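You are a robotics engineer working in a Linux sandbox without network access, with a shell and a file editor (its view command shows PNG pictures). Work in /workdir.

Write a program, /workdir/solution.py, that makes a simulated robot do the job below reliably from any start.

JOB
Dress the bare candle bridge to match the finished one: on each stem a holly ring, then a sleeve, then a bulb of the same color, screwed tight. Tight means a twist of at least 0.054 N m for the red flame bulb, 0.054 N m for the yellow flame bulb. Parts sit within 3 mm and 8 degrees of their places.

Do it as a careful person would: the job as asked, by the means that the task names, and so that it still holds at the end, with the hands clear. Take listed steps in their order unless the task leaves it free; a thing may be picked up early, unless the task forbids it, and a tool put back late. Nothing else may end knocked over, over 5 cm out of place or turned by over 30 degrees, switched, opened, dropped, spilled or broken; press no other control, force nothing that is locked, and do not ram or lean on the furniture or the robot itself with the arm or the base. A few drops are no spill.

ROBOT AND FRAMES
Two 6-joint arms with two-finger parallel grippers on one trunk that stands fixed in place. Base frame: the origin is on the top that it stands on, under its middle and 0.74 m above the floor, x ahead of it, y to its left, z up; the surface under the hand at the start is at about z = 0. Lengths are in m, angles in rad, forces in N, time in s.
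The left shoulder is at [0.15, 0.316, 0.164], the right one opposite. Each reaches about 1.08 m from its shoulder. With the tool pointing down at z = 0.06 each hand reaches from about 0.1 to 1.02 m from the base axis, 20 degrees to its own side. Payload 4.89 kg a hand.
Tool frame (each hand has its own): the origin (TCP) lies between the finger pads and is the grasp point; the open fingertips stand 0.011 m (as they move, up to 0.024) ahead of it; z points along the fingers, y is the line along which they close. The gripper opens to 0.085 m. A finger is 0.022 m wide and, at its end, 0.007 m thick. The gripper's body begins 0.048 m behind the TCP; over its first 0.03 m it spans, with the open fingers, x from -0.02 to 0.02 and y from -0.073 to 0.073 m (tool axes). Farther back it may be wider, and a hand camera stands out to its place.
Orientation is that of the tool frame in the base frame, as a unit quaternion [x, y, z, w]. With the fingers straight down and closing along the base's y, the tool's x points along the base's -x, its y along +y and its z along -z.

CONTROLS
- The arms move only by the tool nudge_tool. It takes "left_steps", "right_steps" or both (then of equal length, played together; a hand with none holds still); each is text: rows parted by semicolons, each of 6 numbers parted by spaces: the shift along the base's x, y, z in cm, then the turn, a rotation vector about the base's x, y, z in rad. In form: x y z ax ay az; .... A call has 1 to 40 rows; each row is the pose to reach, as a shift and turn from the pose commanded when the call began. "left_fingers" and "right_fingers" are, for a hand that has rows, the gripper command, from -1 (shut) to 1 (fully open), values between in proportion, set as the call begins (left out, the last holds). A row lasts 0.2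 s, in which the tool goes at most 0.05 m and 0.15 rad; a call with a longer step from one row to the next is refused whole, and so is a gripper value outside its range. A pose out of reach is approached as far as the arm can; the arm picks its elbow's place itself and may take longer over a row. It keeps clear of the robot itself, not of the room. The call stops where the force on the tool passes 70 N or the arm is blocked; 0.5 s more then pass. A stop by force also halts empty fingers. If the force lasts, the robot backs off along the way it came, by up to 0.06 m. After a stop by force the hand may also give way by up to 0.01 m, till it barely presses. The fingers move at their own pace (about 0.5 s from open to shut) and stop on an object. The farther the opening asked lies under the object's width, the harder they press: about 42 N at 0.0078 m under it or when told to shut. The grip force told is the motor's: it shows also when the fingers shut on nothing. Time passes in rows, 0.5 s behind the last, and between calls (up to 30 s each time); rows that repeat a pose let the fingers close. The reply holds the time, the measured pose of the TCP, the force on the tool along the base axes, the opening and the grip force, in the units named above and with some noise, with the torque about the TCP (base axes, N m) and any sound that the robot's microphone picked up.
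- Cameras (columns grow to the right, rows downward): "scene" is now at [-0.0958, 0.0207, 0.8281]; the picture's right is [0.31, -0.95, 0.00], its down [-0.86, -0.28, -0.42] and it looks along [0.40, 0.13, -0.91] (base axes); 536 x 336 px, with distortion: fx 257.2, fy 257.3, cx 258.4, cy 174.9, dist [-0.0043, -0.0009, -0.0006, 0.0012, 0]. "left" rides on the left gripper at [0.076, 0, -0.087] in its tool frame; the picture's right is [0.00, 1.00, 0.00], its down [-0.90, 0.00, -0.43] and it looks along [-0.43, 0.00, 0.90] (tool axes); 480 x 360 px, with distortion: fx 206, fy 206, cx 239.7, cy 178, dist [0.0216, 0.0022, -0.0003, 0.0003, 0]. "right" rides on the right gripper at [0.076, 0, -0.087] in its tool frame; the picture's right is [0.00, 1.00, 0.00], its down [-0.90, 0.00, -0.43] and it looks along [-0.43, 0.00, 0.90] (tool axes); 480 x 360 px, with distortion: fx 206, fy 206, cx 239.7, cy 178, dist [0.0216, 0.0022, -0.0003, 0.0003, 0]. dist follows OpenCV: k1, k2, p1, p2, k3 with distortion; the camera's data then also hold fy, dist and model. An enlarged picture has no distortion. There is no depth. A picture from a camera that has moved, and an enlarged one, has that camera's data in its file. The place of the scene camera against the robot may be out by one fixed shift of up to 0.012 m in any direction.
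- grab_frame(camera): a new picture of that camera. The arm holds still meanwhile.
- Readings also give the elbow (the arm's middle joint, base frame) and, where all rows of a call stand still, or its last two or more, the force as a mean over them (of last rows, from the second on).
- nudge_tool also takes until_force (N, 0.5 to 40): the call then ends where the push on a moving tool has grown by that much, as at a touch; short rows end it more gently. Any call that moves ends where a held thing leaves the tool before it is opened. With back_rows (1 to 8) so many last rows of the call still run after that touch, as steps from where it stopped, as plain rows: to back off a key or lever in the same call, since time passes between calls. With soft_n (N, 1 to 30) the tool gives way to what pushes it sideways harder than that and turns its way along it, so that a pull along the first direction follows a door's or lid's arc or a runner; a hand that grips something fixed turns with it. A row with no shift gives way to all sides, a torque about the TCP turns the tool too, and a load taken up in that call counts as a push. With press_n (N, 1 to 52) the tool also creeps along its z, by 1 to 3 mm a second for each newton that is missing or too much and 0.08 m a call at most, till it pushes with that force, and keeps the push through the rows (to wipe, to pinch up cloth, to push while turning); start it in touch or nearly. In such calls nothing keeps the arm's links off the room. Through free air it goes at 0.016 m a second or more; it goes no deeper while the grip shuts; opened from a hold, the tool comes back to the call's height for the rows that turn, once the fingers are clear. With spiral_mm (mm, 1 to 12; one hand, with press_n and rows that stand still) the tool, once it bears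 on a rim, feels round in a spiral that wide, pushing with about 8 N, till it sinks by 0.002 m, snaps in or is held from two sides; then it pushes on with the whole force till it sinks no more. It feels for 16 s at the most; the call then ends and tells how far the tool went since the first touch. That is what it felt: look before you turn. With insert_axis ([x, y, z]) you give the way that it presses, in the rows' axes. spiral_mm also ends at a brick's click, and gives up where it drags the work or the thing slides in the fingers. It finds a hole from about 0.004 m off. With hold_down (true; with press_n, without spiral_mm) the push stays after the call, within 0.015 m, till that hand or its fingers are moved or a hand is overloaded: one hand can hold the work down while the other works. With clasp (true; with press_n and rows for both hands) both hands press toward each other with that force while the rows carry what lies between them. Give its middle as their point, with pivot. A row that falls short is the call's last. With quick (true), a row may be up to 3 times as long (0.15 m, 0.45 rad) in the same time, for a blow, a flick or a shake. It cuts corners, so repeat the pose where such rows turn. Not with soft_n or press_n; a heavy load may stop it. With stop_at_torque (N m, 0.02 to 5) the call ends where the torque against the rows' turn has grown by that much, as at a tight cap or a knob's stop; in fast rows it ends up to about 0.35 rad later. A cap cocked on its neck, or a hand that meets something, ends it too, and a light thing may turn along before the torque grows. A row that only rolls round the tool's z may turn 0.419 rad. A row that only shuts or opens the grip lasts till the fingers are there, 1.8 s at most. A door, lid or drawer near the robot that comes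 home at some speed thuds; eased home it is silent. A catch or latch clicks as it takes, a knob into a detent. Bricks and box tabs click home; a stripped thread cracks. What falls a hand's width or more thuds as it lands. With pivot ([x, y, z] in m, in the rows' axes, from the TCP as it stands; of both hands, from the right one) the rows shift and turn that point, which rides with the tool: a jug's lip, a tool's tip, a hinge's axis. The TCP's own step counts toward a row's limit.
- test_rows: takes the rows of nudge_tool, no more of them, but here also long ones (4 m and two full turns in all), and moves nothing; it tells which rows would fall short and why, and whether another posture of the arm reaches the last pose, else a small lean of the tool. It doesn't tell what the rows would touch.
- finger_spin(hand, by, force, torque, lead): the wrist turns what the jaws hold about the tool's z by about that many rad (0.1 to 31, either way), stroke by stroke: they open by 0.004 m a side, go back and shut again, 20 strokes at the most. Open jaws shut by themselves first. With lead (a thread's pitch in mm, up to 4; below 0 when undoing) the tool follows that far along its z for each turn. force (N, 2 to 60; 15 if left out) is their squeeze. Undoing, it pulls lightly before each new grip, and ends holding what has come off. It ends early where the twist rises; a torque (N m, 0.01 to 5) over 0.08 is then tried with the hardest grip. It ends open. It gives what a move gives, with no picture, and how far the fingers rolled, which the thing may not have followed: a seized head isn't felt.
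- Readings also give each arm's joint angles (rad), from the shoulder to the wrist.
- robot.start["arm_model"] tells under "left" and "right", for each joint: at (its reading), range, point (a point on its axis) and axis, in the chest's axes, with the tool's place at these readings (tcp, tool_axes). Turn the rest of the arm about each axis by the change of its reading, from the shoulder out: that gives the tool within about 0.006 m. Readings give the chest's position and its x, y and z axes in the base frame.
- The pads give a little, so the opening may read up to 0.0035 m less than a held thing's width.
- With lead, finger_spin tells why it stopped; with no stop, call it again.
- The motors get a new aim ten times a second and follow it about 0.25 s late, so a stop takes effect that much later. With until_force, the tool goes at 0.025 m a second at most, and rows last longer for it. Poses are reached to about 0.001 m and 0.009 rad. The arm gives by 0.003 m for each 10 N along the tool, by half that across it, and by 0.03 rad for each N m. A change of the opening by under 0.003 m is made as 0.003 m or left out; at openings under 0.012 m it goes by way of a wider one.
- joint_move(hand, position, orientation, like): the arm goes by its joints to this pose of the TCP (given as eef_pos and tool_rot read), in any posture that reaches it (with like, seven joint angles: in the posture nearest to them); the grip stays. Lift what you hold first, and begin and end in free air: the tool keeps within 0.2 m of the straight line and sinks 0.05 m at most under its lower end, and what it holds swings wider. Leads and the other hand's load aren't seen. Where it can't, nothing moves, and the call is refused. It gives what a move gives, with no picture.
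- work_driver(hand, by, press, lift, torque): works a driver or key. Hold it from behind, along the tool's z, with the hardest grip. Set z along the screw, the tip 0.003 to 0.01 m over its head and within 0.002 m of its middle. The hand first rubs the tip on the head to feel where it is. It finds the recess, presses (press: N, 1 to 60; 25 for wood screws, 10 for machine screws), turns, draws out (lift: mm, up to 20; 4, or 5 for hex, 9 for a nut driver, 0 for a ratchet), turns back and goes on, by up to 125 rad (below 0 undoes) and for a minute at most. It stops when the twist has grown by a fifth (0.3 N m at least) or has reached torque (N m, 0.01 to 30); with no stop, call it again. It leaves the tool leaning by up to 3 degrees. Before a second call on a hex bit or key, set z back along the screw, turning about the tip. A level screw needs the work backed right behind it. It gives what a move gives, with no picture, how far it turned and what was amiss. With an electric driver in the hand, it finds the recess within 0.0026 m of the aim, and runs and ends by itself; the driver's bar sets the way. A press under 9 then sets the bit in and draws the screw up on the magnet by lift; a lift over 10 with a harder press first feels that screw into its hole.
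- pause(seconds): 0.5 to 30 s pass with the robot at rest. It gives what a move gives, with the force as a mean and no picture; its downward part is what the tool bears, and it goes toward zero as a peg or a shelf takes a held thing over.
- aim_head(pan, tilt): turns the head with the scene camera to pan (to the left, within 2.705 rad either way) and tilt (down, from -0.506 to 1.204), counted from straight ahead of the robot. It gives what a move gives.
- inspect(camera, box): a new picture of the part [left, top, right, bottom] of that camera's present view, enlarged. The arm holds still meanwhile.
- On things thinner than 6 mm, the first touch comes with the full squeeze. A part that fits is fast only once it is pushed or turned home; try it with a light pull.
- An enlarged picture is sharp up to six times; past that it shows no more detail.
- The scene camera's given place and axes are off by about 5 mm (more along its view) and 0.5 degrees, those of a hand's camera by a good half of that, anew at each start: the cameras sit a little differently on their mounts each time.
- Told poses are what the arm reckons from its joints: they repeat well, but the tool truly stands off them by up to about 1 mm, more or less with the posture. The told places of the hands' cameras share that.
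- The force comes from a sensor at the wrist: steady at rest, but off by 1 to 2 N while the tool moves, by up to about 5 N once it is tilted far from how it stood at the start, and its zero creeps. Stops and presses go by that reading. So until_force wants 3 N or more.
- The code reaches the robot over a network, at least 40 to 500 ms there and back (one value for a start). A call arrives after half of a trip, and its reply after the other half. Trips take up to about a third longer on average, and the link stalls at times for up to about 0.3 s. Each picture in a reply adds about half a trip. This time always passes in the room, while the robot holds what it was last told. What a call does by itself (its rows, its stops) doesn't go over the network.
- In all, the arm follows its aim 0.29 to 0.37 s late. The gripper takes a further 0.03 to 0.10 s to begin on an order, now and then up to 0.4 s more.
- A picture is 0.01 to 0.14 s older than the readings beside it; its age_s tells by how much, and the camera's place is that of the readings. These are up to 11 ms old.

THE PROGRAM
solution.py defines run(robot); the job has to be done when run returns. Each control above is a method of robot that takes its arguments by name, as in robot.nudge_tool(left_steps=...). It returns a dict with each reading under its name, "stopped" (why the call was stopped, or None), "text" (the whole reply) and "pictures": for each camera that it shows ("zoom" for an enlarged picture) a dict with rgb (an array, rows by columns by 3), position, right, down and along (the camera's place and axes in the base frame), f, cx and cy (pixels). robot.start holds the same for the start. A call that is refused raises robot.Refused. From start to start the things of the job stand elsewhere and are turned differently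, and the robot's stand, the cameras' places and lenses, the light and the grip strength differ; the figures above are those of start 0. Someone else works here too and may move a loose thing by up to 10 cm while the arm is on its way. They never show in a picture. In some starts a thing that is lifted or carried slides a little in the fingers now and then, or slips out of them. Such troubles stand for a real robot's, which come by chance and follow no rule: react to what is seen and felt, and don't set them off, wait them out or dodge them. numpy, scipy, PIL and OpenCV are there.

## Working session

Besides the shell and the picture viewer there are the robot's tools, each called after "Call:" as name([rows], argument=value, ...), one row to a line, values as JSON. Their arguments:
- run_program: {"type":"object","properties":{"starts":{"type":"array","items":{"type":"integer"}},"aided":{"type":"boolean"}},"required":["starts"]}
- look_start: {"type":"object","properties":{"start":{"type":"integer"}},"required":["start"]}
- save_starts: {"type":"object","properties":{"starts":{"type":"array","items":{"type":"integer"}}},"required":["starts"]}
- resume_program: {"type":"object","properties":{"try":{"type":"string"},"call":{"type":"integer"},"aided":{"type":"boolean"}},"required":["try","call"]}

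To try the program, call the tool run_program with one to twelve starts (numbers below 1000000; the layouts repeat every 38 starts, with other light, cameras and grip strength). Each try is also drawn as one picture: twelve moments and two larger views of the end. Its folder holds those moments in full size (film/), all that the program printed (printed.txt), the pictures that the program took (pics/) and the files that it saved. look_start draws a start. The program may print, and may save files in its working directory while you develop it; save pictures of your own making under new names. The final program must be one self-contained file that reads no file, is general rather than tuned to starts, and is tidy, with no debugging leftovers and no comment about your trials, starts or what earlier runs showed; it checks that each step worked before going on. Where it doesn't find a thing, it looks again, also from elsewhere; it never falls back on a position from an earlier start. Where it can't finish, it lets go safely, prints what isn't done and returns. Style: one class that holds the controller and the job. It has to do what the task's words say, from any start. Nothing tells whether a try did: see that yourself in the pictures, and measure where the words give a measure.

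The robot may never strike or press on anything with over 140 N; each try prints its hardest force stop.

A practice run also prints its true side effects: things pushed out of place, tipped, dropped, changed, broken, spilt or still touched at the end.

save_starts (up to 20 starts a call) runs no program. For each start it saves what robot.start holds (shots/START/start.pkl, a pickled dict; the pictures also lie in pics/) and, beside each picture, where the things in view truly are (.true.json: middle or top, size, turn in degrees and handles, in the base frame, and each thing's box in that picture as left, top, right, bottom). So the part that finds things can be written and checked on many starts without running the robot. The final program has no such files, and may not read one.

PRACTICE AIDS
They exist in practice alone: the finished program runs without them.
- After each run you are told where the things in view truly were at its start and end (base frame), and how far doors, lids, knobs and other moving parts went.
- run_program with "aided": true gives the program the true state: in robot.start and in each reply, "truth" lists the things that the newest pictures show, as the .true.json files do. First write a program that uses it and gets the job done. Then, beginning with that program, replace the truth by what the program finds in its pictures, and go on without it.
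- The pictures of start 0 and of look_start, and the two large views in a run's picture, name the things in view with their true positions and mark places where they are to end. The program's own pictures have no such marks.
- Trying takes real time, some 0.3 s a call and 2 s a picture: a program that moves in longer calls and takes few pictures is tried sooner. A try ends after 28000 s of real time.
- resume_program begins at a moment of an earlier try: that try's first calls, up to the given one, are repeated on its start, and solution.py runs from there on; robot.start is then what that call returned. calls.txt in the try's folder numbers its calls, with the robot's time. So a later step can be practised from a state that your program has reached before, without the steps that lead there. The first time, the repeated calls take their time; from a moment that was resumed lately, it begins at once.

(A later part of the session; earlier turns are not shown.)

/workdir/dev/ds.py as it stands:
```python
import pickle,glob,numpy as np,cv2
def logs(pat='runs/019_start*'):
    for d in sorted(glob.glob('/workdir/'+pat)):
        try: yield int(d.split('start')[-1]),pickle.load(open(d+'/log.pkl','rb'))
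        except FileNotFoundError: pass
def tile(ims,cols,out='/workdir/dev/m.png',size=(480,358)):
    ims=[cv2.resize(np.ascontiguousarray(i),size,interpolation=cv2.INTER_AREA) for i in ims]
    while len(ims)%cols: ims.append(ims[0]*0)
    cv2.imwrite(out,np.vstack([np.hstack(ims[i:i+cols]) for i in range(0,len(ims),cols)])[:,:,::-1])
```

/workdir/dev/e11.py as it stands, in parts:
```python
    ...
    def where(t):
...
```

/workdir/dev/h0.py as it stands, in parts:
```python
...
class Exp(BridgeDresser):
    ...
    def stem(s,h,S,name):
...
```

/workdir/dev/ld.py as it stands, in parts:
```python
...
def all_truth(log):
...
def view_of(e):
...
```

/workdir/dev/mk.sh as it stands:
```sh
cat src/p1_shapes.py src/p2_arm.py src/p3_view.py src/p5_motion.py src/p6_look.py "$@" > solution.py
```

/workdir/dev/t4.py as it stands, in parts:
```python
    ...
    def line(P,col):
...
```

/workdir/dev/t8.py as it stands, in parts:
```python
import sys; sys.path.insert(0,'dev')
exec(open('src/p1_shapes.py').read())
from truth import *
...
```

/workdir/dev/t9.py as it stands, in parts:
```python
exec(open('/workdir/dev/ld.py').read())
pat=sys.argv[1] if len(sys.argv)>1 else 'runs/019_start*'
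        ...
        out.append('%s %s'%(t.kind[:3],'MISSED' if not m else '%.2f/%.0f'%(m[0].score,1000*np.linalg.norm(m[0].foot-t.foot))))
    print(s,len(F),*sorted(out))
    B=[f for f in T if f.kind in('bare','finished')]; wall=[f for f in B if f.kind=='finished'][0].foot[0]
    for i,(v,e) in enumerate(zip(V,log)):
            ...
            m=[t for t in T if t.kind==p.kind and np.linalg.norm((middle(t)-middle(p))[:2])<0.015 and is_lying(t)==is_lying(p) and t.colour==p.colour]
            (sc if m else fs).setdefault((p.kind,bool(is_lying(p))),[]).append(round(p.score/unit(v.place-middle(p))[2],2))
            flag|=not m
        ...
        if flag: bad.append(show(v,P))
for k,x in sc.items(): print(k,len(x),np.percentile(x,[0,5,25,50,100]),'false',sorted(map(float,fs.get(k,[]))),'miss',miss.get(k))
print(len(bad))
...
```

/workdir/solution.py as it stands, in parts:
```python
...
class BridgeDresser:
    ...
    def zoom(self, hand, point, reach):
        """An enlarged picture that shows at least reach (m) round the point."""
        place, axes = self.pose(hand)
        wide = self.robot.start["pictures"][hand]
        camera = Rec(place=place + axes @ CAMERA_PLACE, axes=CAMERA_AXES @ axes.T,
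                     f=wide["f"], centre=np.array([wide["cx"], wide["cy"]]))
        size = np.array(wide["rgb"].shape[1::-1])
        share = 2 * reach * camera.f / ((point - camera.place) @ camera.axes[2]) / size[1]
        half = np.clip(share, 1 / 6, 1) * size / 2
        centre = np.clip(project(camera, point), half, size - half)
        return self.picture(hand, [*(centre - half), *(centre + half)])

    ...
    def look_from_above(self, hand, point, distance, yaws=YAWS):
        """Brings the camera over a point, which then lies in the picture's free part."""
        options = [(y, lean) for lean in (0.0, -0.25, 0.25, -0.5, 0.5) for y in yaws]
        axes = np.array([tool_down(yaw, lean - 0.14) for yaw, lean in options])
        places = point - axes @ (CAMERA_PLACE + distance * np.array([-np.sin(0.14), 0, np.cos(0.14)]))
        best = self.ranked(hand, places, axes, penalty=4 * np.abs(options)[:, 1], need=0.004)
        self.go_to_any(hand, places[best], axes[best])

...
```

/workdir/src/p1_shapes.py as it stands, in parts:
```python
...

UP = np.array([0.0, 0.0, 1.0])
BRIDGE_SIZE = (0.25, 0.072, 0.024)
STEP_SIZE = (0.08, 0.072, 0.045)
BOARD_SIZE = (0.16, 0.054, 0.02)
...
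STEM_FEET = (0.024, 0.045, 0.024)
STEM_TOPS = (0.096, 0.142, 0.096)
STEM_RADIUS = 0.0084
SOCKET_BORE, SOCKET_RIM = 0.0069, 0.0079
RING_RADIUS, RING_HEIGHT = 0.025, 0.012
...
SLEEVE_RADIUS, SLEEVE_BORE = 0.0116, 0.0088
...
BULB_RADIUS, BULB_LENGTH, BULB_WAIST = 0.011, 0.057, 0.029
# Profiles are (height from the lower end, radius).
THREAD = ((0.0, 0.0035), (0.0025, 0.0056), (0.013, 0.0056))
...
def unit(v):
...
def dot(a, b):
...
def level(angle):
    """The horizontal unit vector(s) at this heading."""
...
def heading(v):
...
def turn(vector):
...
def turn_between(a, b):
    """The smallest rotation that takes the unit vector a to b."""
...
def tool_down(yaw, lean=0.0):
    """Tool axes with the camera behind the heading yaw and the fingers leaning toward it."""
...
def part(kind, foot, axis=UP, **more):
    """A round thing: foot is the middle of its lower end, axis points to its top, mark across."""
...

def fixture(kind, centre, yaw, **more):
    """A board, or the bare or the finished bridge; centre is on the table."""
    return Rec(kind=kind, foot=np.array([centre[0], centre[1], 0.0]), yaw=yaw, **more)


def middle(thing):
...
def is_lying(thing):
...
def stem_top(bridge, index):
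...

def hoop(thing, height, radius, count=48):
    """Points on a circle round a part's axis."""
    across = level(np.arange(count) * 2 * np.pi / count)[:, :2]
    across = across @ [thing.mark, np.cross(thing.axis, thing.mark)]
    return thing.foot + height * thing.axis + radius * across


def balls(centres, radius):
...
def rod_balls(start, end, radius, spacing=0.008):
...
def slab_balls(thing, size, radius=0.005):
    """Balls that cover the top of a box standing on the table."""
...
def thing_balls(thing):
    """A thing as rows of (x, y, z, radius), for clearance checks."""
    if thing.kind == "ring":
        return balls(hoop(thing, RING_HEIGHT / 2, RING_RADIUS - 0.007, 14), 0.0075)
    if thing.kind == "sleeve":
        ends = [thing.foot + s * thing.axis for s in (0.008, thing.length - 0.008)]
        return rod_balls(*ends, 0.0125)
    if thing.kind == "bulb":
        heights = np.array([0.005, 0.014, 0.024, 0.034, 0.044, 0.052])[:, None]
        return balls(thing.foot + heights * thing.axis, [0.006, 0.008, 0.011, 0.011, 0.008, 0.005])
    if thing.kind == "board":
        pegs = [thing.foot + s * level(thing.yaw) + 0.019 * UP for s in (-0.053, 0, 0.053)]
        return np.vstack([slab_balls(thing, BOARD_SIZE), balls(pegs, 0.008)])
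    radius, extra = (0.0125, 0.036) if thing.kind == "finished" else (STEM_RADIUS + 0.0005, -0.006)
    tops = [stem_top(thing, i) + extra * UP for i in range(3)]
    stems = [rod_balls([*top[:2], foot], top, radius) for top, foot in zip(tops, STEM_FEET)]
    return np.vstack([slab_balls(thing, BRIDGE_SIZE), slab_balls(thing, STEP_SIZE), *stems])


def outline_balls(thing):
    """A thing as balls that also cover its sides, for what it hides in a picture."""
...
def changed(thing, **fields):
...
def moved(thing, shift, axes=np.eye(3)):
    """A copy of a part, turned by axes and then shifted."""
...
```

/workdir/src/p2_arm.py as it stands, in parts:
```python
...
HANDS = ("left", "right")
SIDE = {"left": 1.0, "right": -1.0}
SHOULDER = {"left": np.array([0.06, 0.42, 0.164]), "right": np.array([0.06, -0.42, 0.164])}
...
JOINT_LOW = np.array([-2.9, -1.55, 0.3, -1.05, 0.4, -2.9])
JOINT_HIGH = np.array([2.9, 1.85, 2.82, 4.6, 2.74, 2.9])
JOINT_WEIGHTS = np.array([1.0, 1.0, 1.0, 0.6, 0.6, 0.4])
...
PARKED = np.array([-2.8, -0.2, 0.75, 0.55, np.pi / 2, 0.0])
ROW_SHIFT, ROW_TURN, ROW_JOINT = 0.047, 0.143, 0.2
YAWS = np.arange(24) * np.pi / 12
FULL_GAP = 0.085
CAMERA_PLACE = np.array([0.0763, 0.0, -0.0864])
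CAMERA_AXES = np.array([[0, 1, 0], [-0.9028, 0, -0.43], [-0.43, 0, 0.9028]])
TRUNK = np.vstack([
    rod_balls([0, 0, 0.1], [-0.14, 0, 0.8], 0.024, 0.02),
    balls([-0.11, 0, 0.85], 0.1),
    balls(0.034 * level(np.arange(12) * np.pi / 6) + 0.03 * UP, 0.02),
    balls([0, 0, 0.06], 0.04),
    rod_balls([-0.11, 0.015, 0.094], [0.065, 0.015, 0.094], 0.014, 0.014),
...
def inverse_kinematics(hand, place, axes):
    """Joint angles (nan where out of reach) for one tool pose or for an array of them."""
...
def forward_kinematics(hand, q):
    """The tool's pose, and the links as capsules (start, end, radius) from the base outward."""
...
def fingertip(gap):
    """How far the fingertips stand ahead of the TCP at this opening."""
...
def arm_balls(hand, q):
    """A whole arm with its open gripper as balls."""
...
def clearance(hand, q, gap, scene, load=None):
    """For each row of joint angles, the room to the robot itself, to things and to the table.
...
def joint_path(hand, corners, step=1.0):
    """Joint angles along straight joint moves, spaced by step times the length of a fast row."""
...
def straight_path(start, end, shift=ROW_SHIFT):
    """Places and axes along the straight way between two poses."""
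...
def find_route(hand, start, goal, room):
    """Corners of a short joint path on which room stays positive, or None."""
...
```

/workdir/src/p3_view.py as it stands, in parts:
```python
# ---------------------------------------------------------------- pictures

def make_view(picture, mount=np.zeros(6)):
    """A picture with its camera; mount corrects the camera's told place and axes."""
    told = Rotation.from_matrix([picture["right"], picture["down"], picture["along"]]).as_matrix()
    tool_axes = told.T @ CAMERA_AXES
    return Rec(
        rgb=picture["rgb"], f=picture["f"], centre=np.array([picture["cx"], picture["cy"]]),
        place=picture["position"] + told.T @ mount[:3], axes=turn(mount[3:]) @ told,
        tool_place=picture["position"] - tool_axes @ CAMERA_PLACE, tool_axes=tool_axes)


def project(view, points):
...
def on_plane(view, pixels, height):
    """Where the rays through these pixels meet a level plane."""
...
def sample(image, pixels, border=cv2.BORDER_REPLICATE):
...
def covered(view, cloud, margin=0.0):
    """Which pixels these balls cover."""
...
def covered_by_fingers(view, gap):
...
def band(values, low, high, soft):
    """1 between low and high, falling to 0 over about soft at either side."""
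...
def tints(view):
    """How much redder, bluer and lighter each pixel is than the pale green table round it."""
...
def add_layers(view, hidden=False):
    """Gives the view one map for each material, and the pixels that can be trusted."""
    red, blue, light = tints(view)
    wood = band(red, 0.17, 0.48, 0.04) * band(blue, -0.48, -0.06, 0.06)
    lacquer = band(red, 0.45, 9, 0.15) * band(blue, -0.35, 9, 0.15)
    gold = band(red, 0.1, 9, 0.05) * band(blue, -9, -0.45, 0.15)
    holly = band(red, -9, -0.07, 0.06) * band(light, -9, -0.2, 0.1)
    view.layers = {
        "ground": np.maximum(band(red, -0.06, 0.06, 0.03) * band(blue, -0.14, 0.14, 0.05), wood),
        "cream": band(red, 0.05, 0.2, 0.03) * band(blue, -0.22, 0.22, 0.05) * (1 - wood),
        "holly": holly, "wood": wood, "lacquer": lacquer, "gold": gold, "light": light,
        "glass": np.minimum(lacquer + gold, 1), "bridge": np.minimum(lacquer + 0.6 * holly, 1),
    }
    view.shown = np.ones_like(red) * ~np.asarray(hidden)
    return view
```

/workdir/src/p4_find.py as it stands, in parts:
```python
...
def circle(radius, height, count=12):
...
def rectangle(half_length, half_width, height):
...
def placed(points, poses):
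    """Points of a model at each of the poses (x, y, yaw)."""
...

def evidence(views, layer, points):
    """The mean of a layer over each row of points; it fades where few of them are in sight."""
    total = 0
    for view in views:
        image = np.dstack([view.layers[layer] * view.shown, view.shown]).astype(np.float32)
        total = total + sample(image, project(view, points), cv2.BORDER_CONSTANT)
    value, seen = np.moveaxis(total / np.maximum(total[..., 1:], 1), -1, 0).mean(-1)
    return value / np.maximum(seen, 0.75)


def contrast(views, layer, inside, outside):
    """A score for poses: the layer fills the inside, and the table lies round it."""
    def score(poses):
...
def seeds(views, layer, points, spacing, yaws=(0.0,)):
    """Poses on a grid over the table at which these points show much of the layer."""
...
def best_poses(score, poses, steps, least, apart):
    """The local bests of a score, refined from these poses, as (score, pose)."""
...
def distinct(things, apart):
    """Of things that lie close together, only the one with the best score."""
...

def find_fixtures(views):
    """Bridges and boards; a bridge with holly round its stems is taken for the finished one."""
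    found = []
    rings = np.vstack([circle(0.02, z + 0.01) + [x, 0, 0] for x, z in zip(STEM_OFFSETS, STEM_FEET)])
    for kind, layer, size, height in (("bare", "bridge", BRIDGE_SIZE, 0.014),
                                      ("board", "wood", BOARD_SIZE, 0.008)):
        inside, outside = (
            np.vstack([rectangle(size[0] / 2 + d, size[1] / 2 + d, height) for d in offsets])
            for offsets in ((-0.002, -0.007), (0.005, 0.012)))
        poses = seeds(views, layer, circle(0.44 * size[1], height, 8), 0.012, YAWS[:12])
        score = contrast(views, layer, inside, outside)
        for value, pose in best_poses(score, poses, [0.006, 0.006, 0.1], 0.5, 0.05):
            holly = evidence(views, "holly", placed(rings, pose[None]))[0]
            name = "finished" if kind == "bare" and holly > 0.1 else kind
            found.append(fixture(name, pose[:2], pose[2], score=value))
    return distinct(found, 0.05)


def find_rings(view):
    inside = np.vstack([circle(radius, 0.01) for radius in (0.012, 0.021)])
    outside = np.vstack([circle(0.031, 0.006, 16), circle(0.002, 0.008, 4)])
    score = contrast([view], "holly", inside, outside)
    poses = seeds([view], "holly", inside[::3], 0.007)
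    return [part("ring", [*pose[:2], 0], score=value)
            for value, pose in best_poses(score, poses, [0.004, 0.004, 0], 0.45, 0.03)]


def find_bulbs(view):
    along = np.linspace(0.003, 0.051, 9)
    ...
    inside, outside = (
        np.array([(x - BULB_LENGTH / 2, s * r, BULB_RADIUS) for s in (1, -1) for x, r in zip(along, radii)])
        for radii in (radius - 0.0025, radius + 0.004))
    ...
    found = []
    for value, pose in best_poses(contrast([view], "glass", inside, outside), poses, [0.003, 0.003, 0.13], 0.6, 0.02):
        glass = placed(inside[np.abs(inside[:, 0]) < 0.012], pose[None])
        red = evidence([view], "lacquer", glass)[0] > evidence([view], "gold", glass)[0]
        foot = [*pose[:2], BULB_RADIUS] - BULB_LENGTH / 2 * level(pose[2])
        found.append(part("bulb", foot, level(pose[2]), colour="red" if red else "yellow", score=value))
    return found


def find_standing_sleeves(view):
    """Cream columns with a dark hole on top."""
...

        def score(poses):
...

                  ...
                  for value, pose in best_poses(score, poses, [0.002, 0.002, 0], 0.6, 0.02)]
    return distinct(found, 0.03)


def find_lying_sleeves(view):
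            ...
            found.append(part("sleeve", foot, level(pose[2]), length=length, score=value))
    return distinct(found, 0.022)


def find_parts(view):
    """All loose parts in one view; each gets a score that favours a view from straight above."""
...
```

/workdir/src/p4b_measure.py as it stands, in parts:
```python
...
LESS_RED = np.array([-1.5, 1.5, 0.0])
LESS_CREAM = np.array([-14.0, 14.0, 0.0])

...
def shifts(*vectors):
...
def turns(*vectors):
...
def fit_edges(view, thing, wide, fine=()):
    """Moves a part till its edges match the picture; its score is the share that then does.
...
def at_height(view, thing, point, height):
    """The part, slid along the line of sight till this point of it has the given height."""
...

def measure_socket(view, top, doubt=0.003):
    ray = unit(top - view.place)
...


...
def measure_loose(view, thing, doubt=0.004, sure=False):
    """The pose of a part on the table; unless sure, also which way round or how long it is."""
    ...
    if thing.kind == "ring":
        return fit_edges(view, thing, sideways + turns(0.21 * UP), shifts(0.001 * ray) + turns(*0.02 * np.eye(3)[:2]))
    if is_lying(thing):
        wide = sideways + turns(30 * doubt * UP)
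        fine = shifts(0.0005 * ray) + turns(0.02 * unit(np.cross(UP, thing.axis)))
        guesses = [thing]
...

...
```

View /workdir/dev/m.png

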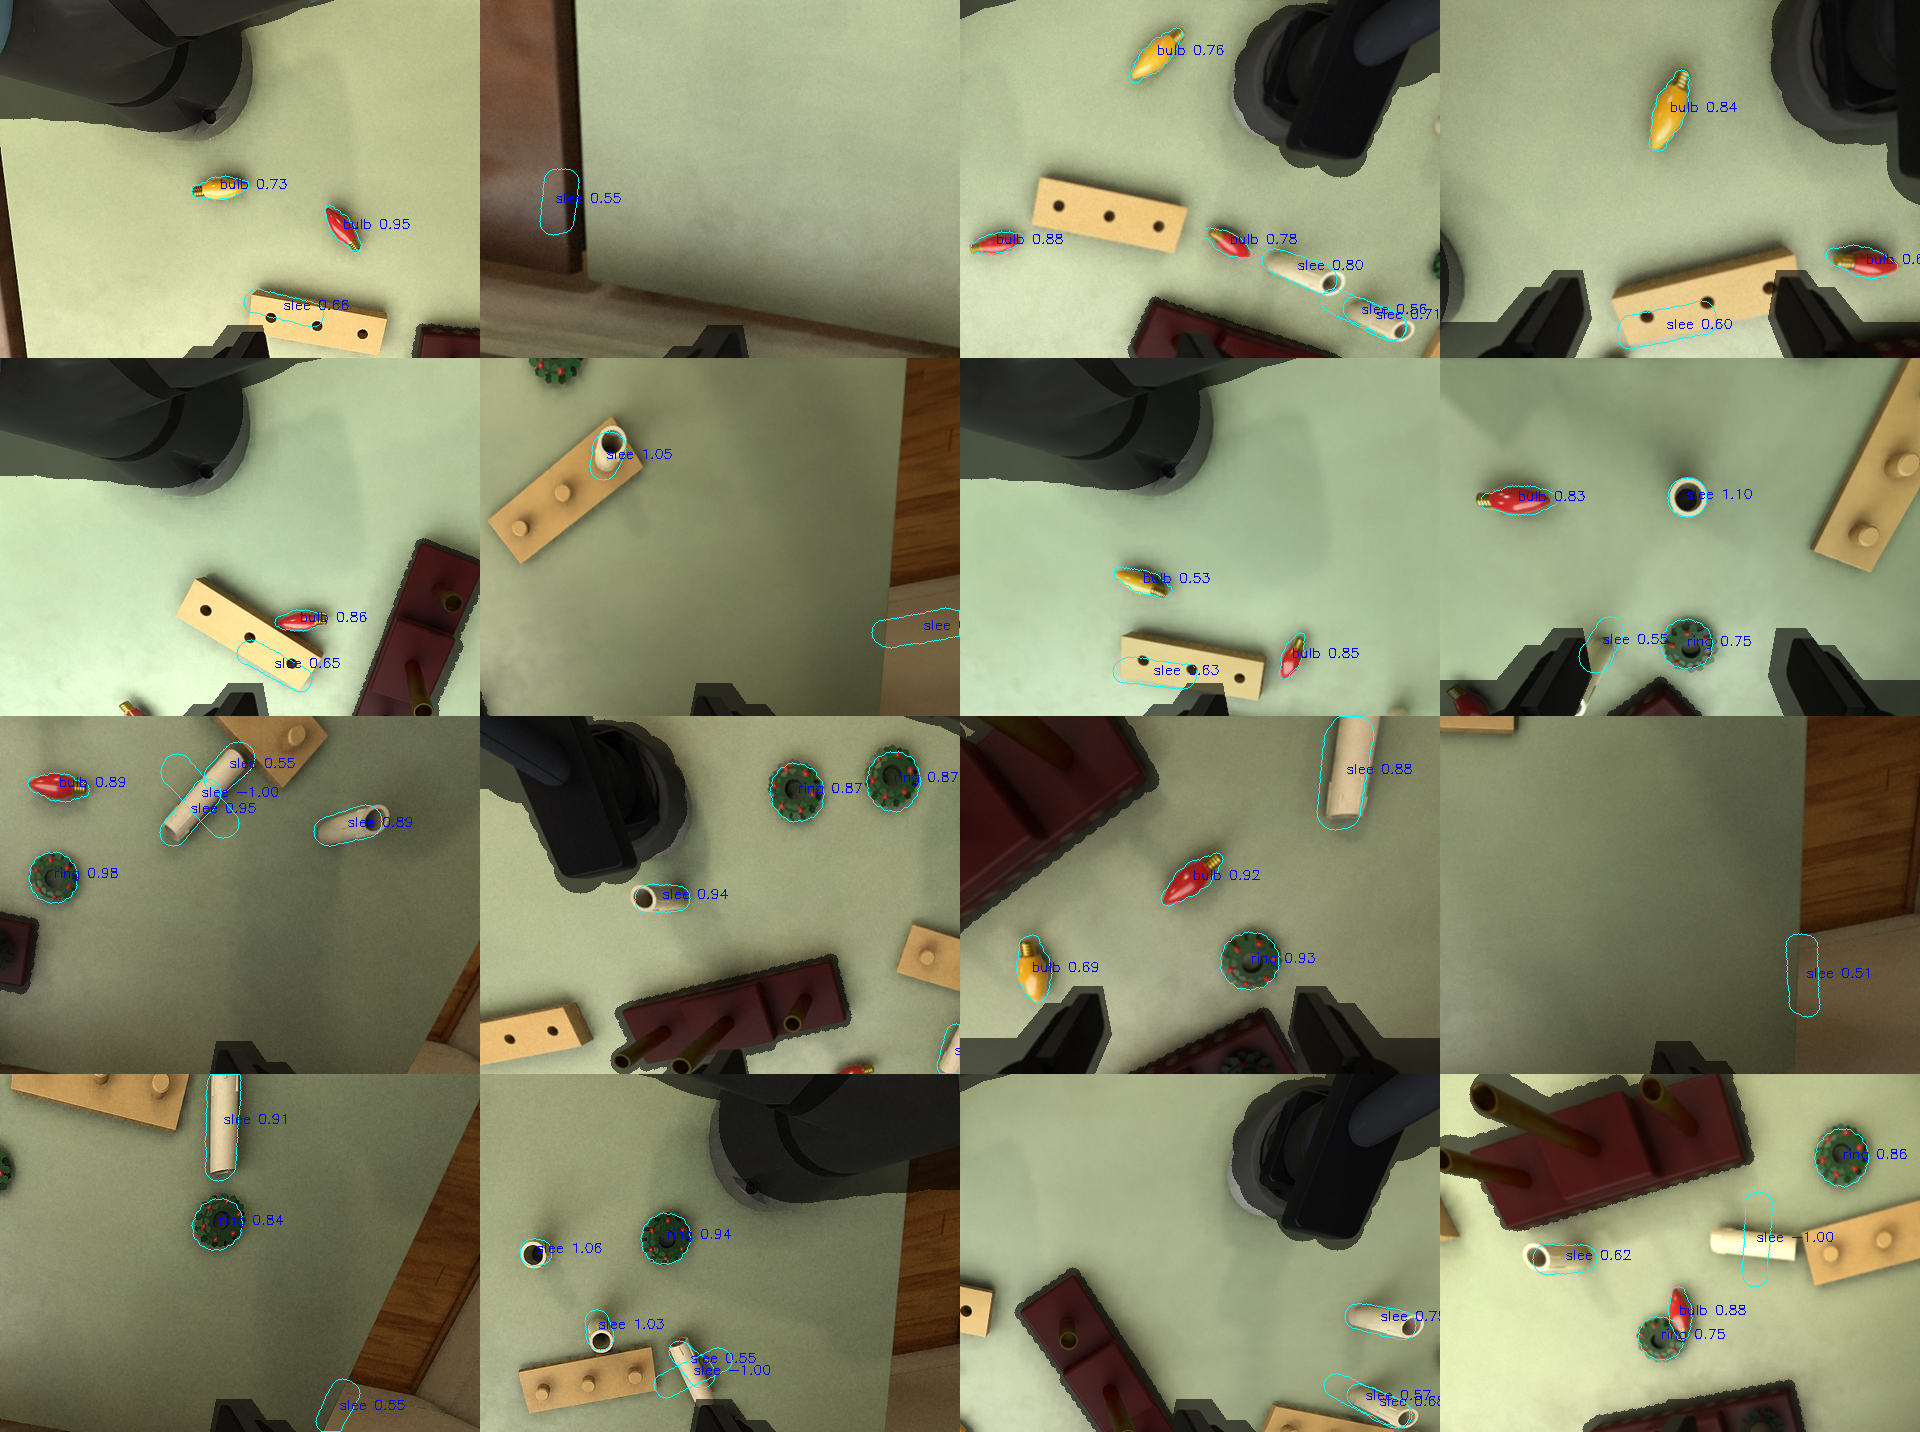

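```bash
cd /workdir && cat > /tmp/a.py <<'E'
exec(open('/workdir/dev/ld.py').read())
import matplotlib
E
cat > /tmp/a.py <<'E'
exec(open('/workdir/dev/ld.py').read())
D={'sleeve':[],'board':[],'table':[]}
for s,log in logs():
    T=all_truth(log)
    for e in log:
        if e['tag'] not in('survey','local'): continue
        v=view_of(e); tt=np.dstack(list(tints(v))+[v.rgb[...,0]]); tt[v.shown<0.5]=np.nan
        for t in T:
            if t.kind=='sleeve':
                if is_lying(t): P=middle(t)+np.vstack([circle(0.004,0.008),circle(0.008,0.005)])
                else:
                    a=unit((v.place-t.foot)*[1,1,0]); P=circle(0.0102,t.length)+t.foot
                    if np.linalg.norm((v.place-t.foot)[:2])>0.1: P=np.vstack([P]+[t.foot+0.011*level(heading(a)+k)+z*UP for k in(-0.7,0,0.7) for z in(0.01,0.02,0.03,0.04)])
                k='sleeve'
            elif t.kind=='board': P=placed(rectangle(0.07,0.018,0.02),np.array([[*t.foot[:2],t.yaw]]))[0]; k='board'
            else: continue
            px=project(v,P); ok=np.all((px>2)&(px<[477,355]),1)
            if ok.any(): D[k].append(sample(tt.astype('f4'),px[ok]))
        px=np.random.uniform([0,0],[480,358],(150,2)); W=on_plane(v,px,0)
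        ok=(W[:,0]>0)&(W[:,0]<0.55)&(abs(W[:,1])<0.45)&(~covered(v,np.vstack([outline_balls(t) for t in T]),0.008)[px[:,1].astype(int),px[:,0].astype(int)])
        if ok.any(): D['table'].append(sample(tt.astype('f4'),px[ok]))
im=np.full((700,1500,3),255,'u1')
for k,c in(('table',(0,170,0)),('board',(0,140,255)),('sleeve',(255,0,0))):
    X=np.vstack(D[k]); X=X[~np.isnan(X).any(1)]
    for r,b,l,R in X:
        cv2.circle(im,(int(200+r*1000),int(350-b*700)),1,c,-1); cv2.circle(im,(int(950+r*1000),int(250-l*300)),1,c,-1)
for x in np.arange(-0.1,0.55,0.1):
    for o in(200,950): cv2.line(im,(int(o+x*1000),0),(int(o+x*1000),700),(180,)*3); cv2.putText(im,'%.1f'%x,(int(o+x*1000),690),0,0.5,(0,0,0))
for y in np.arange(-0.4,0.5,0.1): cv2.line(im,(0,int(350-y*700)),(740,int(350-y*700)),(180,)*3); cv2.putText(im,'%.1f'%y,(0,int(350-y*700)),0,0.5,(0,0,0))
for y in np.arange(-1,0.9,0.5): cv2.line(im,(780,int(250-y*300)),(1500,int(250-y*300)),(180,)*3); cv2.putText(im,'%.1f'%y,(780,int(250-y*300)),0,0.5,(0,0,0))
cv2.imwrite('/workdir/dev/m.png',im)
E
python3 /tmp/a.py
```

```text
(no output)
```

View /workdir/dev/m.png

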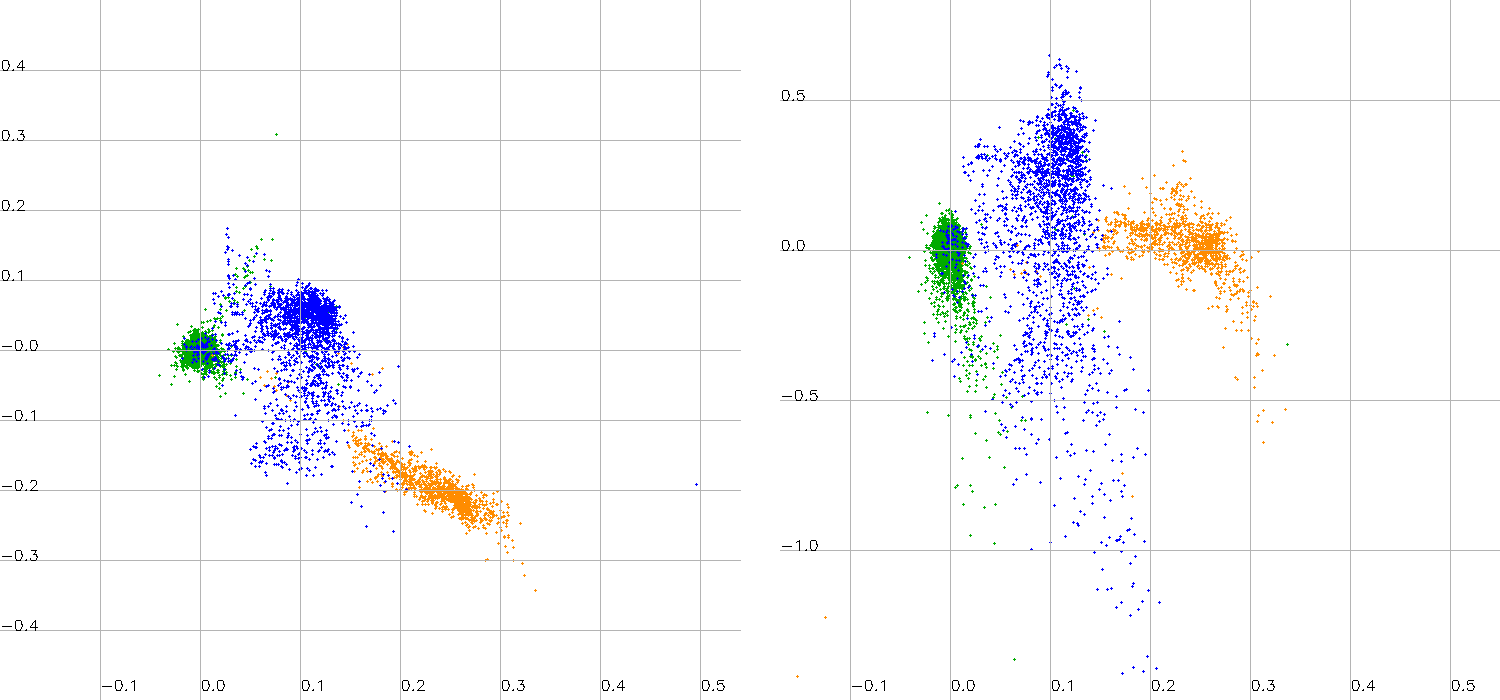

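```bash
cd /workdir && python3 - <<'E'
s=open('src/p3_view.py').read()
s=s.replace('''    wood = band(red, 0.17, 0.48, 0.04) * band(blue, -0.48, -0.06, 0.06)
''','''    wood = band(red, 0.13, 0.48, 0.03) * band(blue, -0.48, -0.09, 0.04)
    table = band(red, -0.06, 0.05, 0.03) * band(blue, -0.14, 0.14, 0.05) * band(light, -9, 0.2, 0.08)
    cream = band(red + 0.3 * np.clip(light - 0.12, 0, 0.15), 0.05, 0.22, 0.03) * band(blue, -0.22, 0.25, 0.05)
''').replace('''        "ground": np.maximum(band(red, -0.06, 0.06, 0.03) * band(blue, -0.14, 0.14, 0.05), wood),
        "cream": band(red, 0.05, 0.2, 0.03) * band(blue, -0.22, 0.22, 0.05) * (1 - wood),
''','''        "ground": np.maximum(table, wood), "cream": cream * (1 - wood),
''')
open('src/p3_view.py','w').write(s)
s=open('src/p4b_measure.py').read()
s=s.replace("fine = shifts(0.0005 * ray)","fine = shifts(0.003 * ray)").replace("shifts(0.001 * ray) + turns(*0.02","shifts(0.003 * ray) + turns(*0.02")
s=s.replace("LESS_CREAM = np.array([-14.0, 14.0, 0.0])","LESS_CREAM = np.array([-15.0, 13.5, 0.0])")
open('src/p4b_measure.py','w').write(s)
s=open('dev/t9.py').read()
s=s.replace("append(round(p.score/unit(v.place-middle(p))[2],2))","append((round(p.score/unit(v.place-middle(p))[2],2),round(measure_loose(v,p).score,2)))")
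s=s.replace("np.percentile(x,[0,5,25,50,100]),'false',sorted(map(float,fs.get(k,[])))","np.percentile(x,[0,5,25,50,100],axis=0).T.round(2).tolist(),'false',np.array(sorted(fs.get(k,[]))).tolist()")
s=s.replace("    print(s,len(F),*sorted(out))\n","")
open('dev/t9.py','w').write(s)
E
python3 dev/t9.py
```

```text
('ring', False) 105 [[0.69, 0.8, 0.86, 0.88, 1.0], [0.67, 0.79, 0.87, 0.96, 1.0]] false [] miss None
('bulb', True) 104 [[0.62, 0.81, 0.92, 0.97, 1.0], [0.56, 0.68, 0.85, 0.9, 1.0]] false [] miss None
('sleeve', False) 80 [[0.74, 0.98, 1.05, 1.07, 1.09], [0.36, 0.43, 0.67, 0.78, 1.0]] false [[0.61, 0.53], [0.62, 0.27], [0.62, 0.32], [0.64, 0.22], [0.64, 0.57], [0.65, 0.48], [0.66, 0.41], [0.87, 0.66], [0.96, 0.52]] miss None
('sleeve', True) 26 [[0.67, 0.7, 0.89, 1.0, 1.0], [0.38, 0.52, 0.78, 0.85, 0.96]] false [[0.66, 0.09], [0.66, 0.45], [0.67, 0.1], [0.69, 0.1], [0.71, 0.1], [0.73, 0.26], [0.74, 0.08], [0.74, 0.19], [0.75, 0.15], [0.77, 0.11], [0.79, 0.12], [0.79, 0.4], [0.79, 0.64], [0.81, 0.4], [0.82, 0.19], [0.82, 0.55], [0.83, 0.49], [0.86, 0.08], [0.9, 0.4], [0.97, 0.49], [1.0, 0.65]] miss 1
22
```

```bash
cd /workdir && python3 - <<'E'
import re
s=open('src/p1_shapes.py').read()
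s=s.replace('''# Profiles are''','''THREAD_PITCH, THREAD_START, THREAD_END = 0.0025, 0.004, 0.0115
# Profiles are''')
s=s.replace('''def hoop(''','''def seated(bridge, index, kind):
    """A part as it is to sit on one of the stems."""
    top, free = stem_top(bridge, index), STEM_TOPS[index] - STEM_FEET[index]
    if kind == "sleeve":
        return part(kind, top - (free - RING_HEIGHT) * UP, length=free - RING_HEIGHT)
    return part(kind, top - (free if kind == "ring" else THREAD_END) * UP)


def hoop(''')
s=s.replace('''    radius, extra = (0.0125, 0.036) if thing.kind == "finished" else (STEM_RADIUS + 0.0005, -0.006)
    tops = [stem_top(thing, i) + extra * UP for i in range(3)]
    stems = [rod_balls([*top[:2], foot], top, radius) for top, foot in zip(tops, STEM_FEET)]
    return np.vstack([slab_balls(thing, BRIDGE_SIZE), slab_balls(thing, STEP_SIZE), *stems])
''','''    clouds = [slab_balls(thing, BRIDGE_SIZE), slab_balls(thing, STEP_SIZE)]
    for index, kinds in enumerate(thing.fitted):
        top = stem_top(thing, index)
        clouds.append(rod_balls([*top[:2], STEM_FEET[index]], top - 0.006 * UP, STEM_RADIUS))
        clouds += [thing_balls(seated(thing, index, kind)) for kind in kinds]
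    return np.vstack(clouds)
''')
s=s.replace('''def fixture(kind, centre, yaw, **more):
    """A board, or the bare or the finished bridge; centre is on the table."""
    return Rec(kind=kind, foot=np.array([centre[0], centre[1], 0.0]), yaw=yaw, **more)
''','''def fixture(kind, pose, **more):
    """A board or a bridge at (x, y, yaw); fitted lists the kinds of part on each stem."""
    fields = {"fitted": [[], [], []], **more}
    return Rec(kind=kind, foot=np.array([pose[0], pose[1], 0.0]), yaw=pose[2], **fields)
''')
s=s.replace('''UP = np.array([0.0, 0.0, 1.0])
''','''UP = np.array([0.0, 0.0, 1.0])
KINDS = ("ring", "sleeve", "bulb")
''')
s=s.replace("STEM_RADIUS = 0.0084","STEM_RADIUS = 0.009")
s+='''def distance_between(cloud, other):
    spans = np.linalg.norm(cloud[:, None, :3] - other[:, :3], axis=-1)
    return (spans - cloud[:, 3:] - other[:, 3]).min()


'''
open('src/p1_shapes.py','w').write(s)

s=open('src/p3_view.py').read()
s=s.replace('''        rgb=picture["rgb"], f=''','''        picture=picture, rgb=picture["rgb"], f=''')
s=s.replace('''        "ground": np.maximum(table, wood), "cream": cream * (1 - wood),
''','''        "ground": np.maximum(table, wood), "table": table * band(light, -0.6, 9, 0.1),
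        "cream": cream * (1 - wood),
''')
open('src/p3_view.py','w').write(s)

s=open('src/p4_find.py').read()
s=re.sub(r'def distinct.*?\n\n\n','''def distinct(things):
    """Of things that would overlap, only the one with the best score."""
    kept = []
    for thing in sorted(things, key=lambda t: -t.score):
        if all(distance_between(thing_balls(thing), thing_balls(k)) > -0.007 for k in kept):
            kept.append(thing)
    return kept


def is_gone(view, thing):
    """Whether bare table shows where the thing should be."""
    share = 0.5 if thing.kind in KINDS else 0.25
    return evidence([view], "table", thing_balls(thing)[None, :, :3], 0.4)[0] > share


''',s,flags=re.S,count=1)
s=s.replace("def evidence(views, layer, points):","def evidence(views, layer, points, enough=0.75):").replace("np.maximum(seen, 0.75)","np.maximum(seen, enough)")
a=s.index('def find_fixtures'); b=s.index('def find_rings')
s=s[:a]+'''def find_fixtures(views, kind):
    """All things that look like a bridge, or like a board, the likeliest first."""
    layer, size, height = ("bridge", BRIDGE_SIZE, 0.014) if kind == "bridge" else ("wood", BOARD_SIZE, 0.008)
    inside, outside = (
        np.vstack([rectangle(size[0] / 2 + d, size[1] / 2 + d, height) for d in offsets])
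        for offsets in ((-0.002, -0.007), (0.005, 0.012)))
    poses = seeds(views, layer, circle(0.44 * size[1], height, 8), 0.012, YAWS[:12])
    found = best_poses(contrast(views, layer, inside, outside), poses, [0.006, 0.006, 0.1], 0.5, 0.05)
    return distinct([fixture(kind, pose, score=value) for value, pose in found])


def holly_on(views, bridge):
    rings = [hoop(seated(bridge, index, "ring"), 0.01, 0.02, 12) for index in range(3)]
    return evidence(views, "holly", np.vstack(rings)[None])[0]


def bulb_colour(views, points):
    """The colour of the glass at these points, or None where there is none."""
    red, yellow = (evidence(views, layer, points[None])[0] for layer in ("lacquer", "gold"))
    return None if red + yellow < 0.4 else "red" if red > yellow else "yellow"


'''+s[b:]
s=s.replace('''        glass = placed(inside[np.abs(inside[:, 0]) < 0.012], pose[None])
        red = evidence([view], "lacquer", glass)[0] > evidence([view], "gold", glass)[0]
''','''        colour = bulb_colour([view], placed(inside[np.abs(inside[:, 0]) < 0.012], pose[None])[0])
''').replace('colour="red" if red else "yellow"','colour=colour')
s=s.replace("distinct(found, 0.03)","distinct(found)").replace("distinct(found, 0.022)","distinct(found)")
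s=s[:s.index('def find_parts')]+'''def is_in_sight(view, thing):
    """Whether the whole of a part is seen, and steeply from above."""
    centres = thing_balls(thing)[:, :3]
    shown = sample(view.shown, project(view, centres), cv2.BORDER_CONSTANT)
    return shown.mean() > 0.85 and unit(view.place - middle(thing))[2] > 0.8


'''
open('src/p4_find.py','w').write(s)

s=open('src/p4b_measure.py').read()
s+='''def measure_fitted(view, thing):
    """The pose of a part on a stem."""
    sideways = shifts(*0.002 * np.eye(3)[:2])
    third = turns(0.21 * UP) if thing.kind == "ring" else shifts(0.004 * UP)
    return fit_edges(view, thing, sideways + third, shifts(0.003 * UP) + turns(*0.03 * np.eye(3)[:2]))


def find_parts(view):
    """The loose parts in a view; their scores favour a view from straight above."""
    guesses = find_rings(view) + find_bulbs(view) + find_standing_sleeves(view) + find_lying_sleeves(view)
    found = []
    for guess in filter(lambda thing: is_in_sight(view, thing), guesses):
        thing = grounded(view, measure_loose(view, guess))
        if thing.score > 0.4:
            steepness = unit(view.place - middle(thing))[2]
            found.append(changed(thing, score=(guess.score + thing.score) / 2 * steepness))
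    return distinct(found)


'''
s=s.replace('''def measure_socket''','''def grounded(view, thing):
    """The part set on the table, if it was measured to be nearly there."""
    height = {"sleeve": SLEEVE_RADIUS, "bulb": BULB_RADIUS}.get(thing.kind, 0) * is_lying(thing)
    point = middle(thing) if is_lying(thing) else thing.foot + thing.length * thing.axis
    height += 0 if is_lying(thing) else thing.length
    return at_height(view, thing, point, height) if point[2] < height + 0.005 else thing


def measure_socket''')
open('src/p4b_measure.py','w').write(s)
E
cat > src/p4c_grasp.py <<'E'
# ---------------------------------------------------------------- ways to hold the parts

OPEN_GAP = {"ring": 0.058, "sleeve": 0.033, "bulb": 0.032}
SHUT_GAP = {"ring": 0.043, "sleeve": 0.018, "bulb": 0.017}
HELD_GAP = {"ring": 0.049, "sleeve": 0.023, "bulb": 0.0215}
PAD_HALF_WIDTH, PAD_CLEARANCE = 0.011, 0.0012
# What a grasp allows: to put the part on a stem, to stand it up, or only to put it elsewhere.
TO_STEM, TO_STAND, TO_MOVE = 2, 1, 0


def grasps_of(thing):
    """Tool poses that hold a part, what each allows, and a penalty for the less handy ones.

    Rings and standing sleeves are held with the camera over their bore. A lying part can be
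    raised if the camera is at its top end and the fingers lean toward its foot.
    """
    tip = fingertip(HELD_GAP[thing.kind])
    if is_lying(thing):
        leans = np.tile([0.4, 0.55, 0.25, 0.1, -0.15, -0.45], 2)
        behind = np.repeat([True, False], 6)
        axes = np.array([tool_down(heading(thing.axis) + np.pi * b, lean) for b, lean in zip(behind, leans)])
        raising = behind & (leans > 0)
        along = BULB_WAIST if thing.kind == "bulb" else np.where(raising, thing.length - 0.02, thing.length / 2)
        depth = (BULB_RADIUS - PAD_CLEARANCE - PAD_HALF_WIDTH * np.abs(np.sin(leans))) / np.cos(leans)
        places = thing.foot + np.outer(along, thing.axis) + (depth - tip)[:, None] * axes[..., 2]
        uses = np.where(raising, TO_STEM if thing.kind == "bulb" else TO_STAND, TO_MOVE)
        return Rec(places=places, axes=axes, uses=uses, penalty=2 * np.abs(leans - 0.35))
    options = {"ring": (-0.5, -0.65, -0.1), "sleeve": (-0.7, -0.1)}[thing.kind]
    leans = np.repeat(options, len(YAWS))
    axes = np.array([tool_down(yaw, lean) for lean in options for yaw in YAWS])
    if thing.kind == "ring":
        corner = axes @ [-PAD_HALF_WIDTH, 0, tip]
        offsets = PAD_CLEARANCE * UP - corner - 0.004 * unit(axes[..., 0] * [1, 1, 0])
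    else:
        offsets = (thing.length - 0.006) * UP - (axes @ CAMERA_PLACE) * [1, 1, 0] * (leans < -0.5)[:, None]
    tilt = turn_between(UP, thing.axis)
    return Rec(places=thing.foot + offsets @ tilt.T, axes=tilt @ axes,
               uses=np.where(leans < -0.4, TO_STEM, TO_MOVE), penalty=3 * np.abs(leans - options[0]))


def as_held(thing, place, axes):
    """A part in the frame of a tool at this pose."""
    return moved(thing, -axes.T @ place, axes.T)


def poses_for(held, point, up=None):
    """Tool poses, turned about the vertical, that bring the middle of a held part to a point.

    up is the direction in the tool's frame that is to point up: the part's axis if left out.
    """
    axes = turn(YAWS[:, None] * UP) @ turn_between(held.axis if up is None else up, UP)
    return point - axes @ middle(held), axes


E
cat > src/p5_motion.py <<'E'
# ---------------------------------------------------------------- the controller and the job

WIDE_BOX = (75, 0, 405, 248)
SURVEY_SPOTS = ((0.1, 0.16), (0.3, 0.13), (0.52, 0.13), (0.52, 0.38), (0.3, 0.38))
SURVEY_YAWS = (-0.2, 0, 0.2, np.pi - 0.2, np.pi, np.pi + 0.2)
MOUNT_DOUBT = np.array([0.003, 0.003, 0.006, 0.005, 0.005, 0.005])
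APPROACH = (0.0, 0.025, 0.05, 0.1)
# From where a stem's top is seen past the held part: how far over it, and how far back.
LOOK_PAST = {"ring": (0.025, 0.045), "sleeve": (0.02, 0.04), "bulb": (0.04, 0.0)}
TWIST_WANTED = 0.1


class Failed(Exception):
    """A step did not work out."""


class BridgeDresser:
    """Finds the things, and fits rings, sleeves and bulbs to the bare bridge."""

    def __init__(self, robot):
        self.robot = robot
        self.reading = dict(robot.start)
        self.hand = "left"
        self.held = None
        self.mount = {hand: np.zeros(6) for hand in HANDS}
        self.offset = {hand: np.zeros(3) for hand in HANDS}
        self.bare = self.finished = None
        self.boards, self.parts, self.colours = [], [], []
        self.wall = max(0.6, *(self.pose(hand)[0][0] + 0.03 for hand in HANDS))
        self.surveys = 0
        self.outdated = True

    # ------------------------------------------------------------ moving

    def call(self, control, **arguments):
        try:
            reply = getattr(self.robot, control)(**arguments)
        except self.robot.Refused as reason:
            raise Failed(f"{control} was refused: {reason}") from reason
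        self.reading.update(reply)
        return reply

    def pose(self, hand=None):
        """The tool's place and axes, in agreement with its camera's last picture."""
        hand = hand or self.hand
        axes = Rotation.from_quat(self.reading[f"{hand}_tool_rot"]).as_matrix()
        return self.reading[f"{hand}_eef_pos"] + self.offset[hand], axes

    def joints(self, hand=None):
        return np.delete(self.reading[f"{hand or self.hand}_joint angles"], 2)

    def gap(self):
        return self.reading[f"{self.hand}_finger_gap"]

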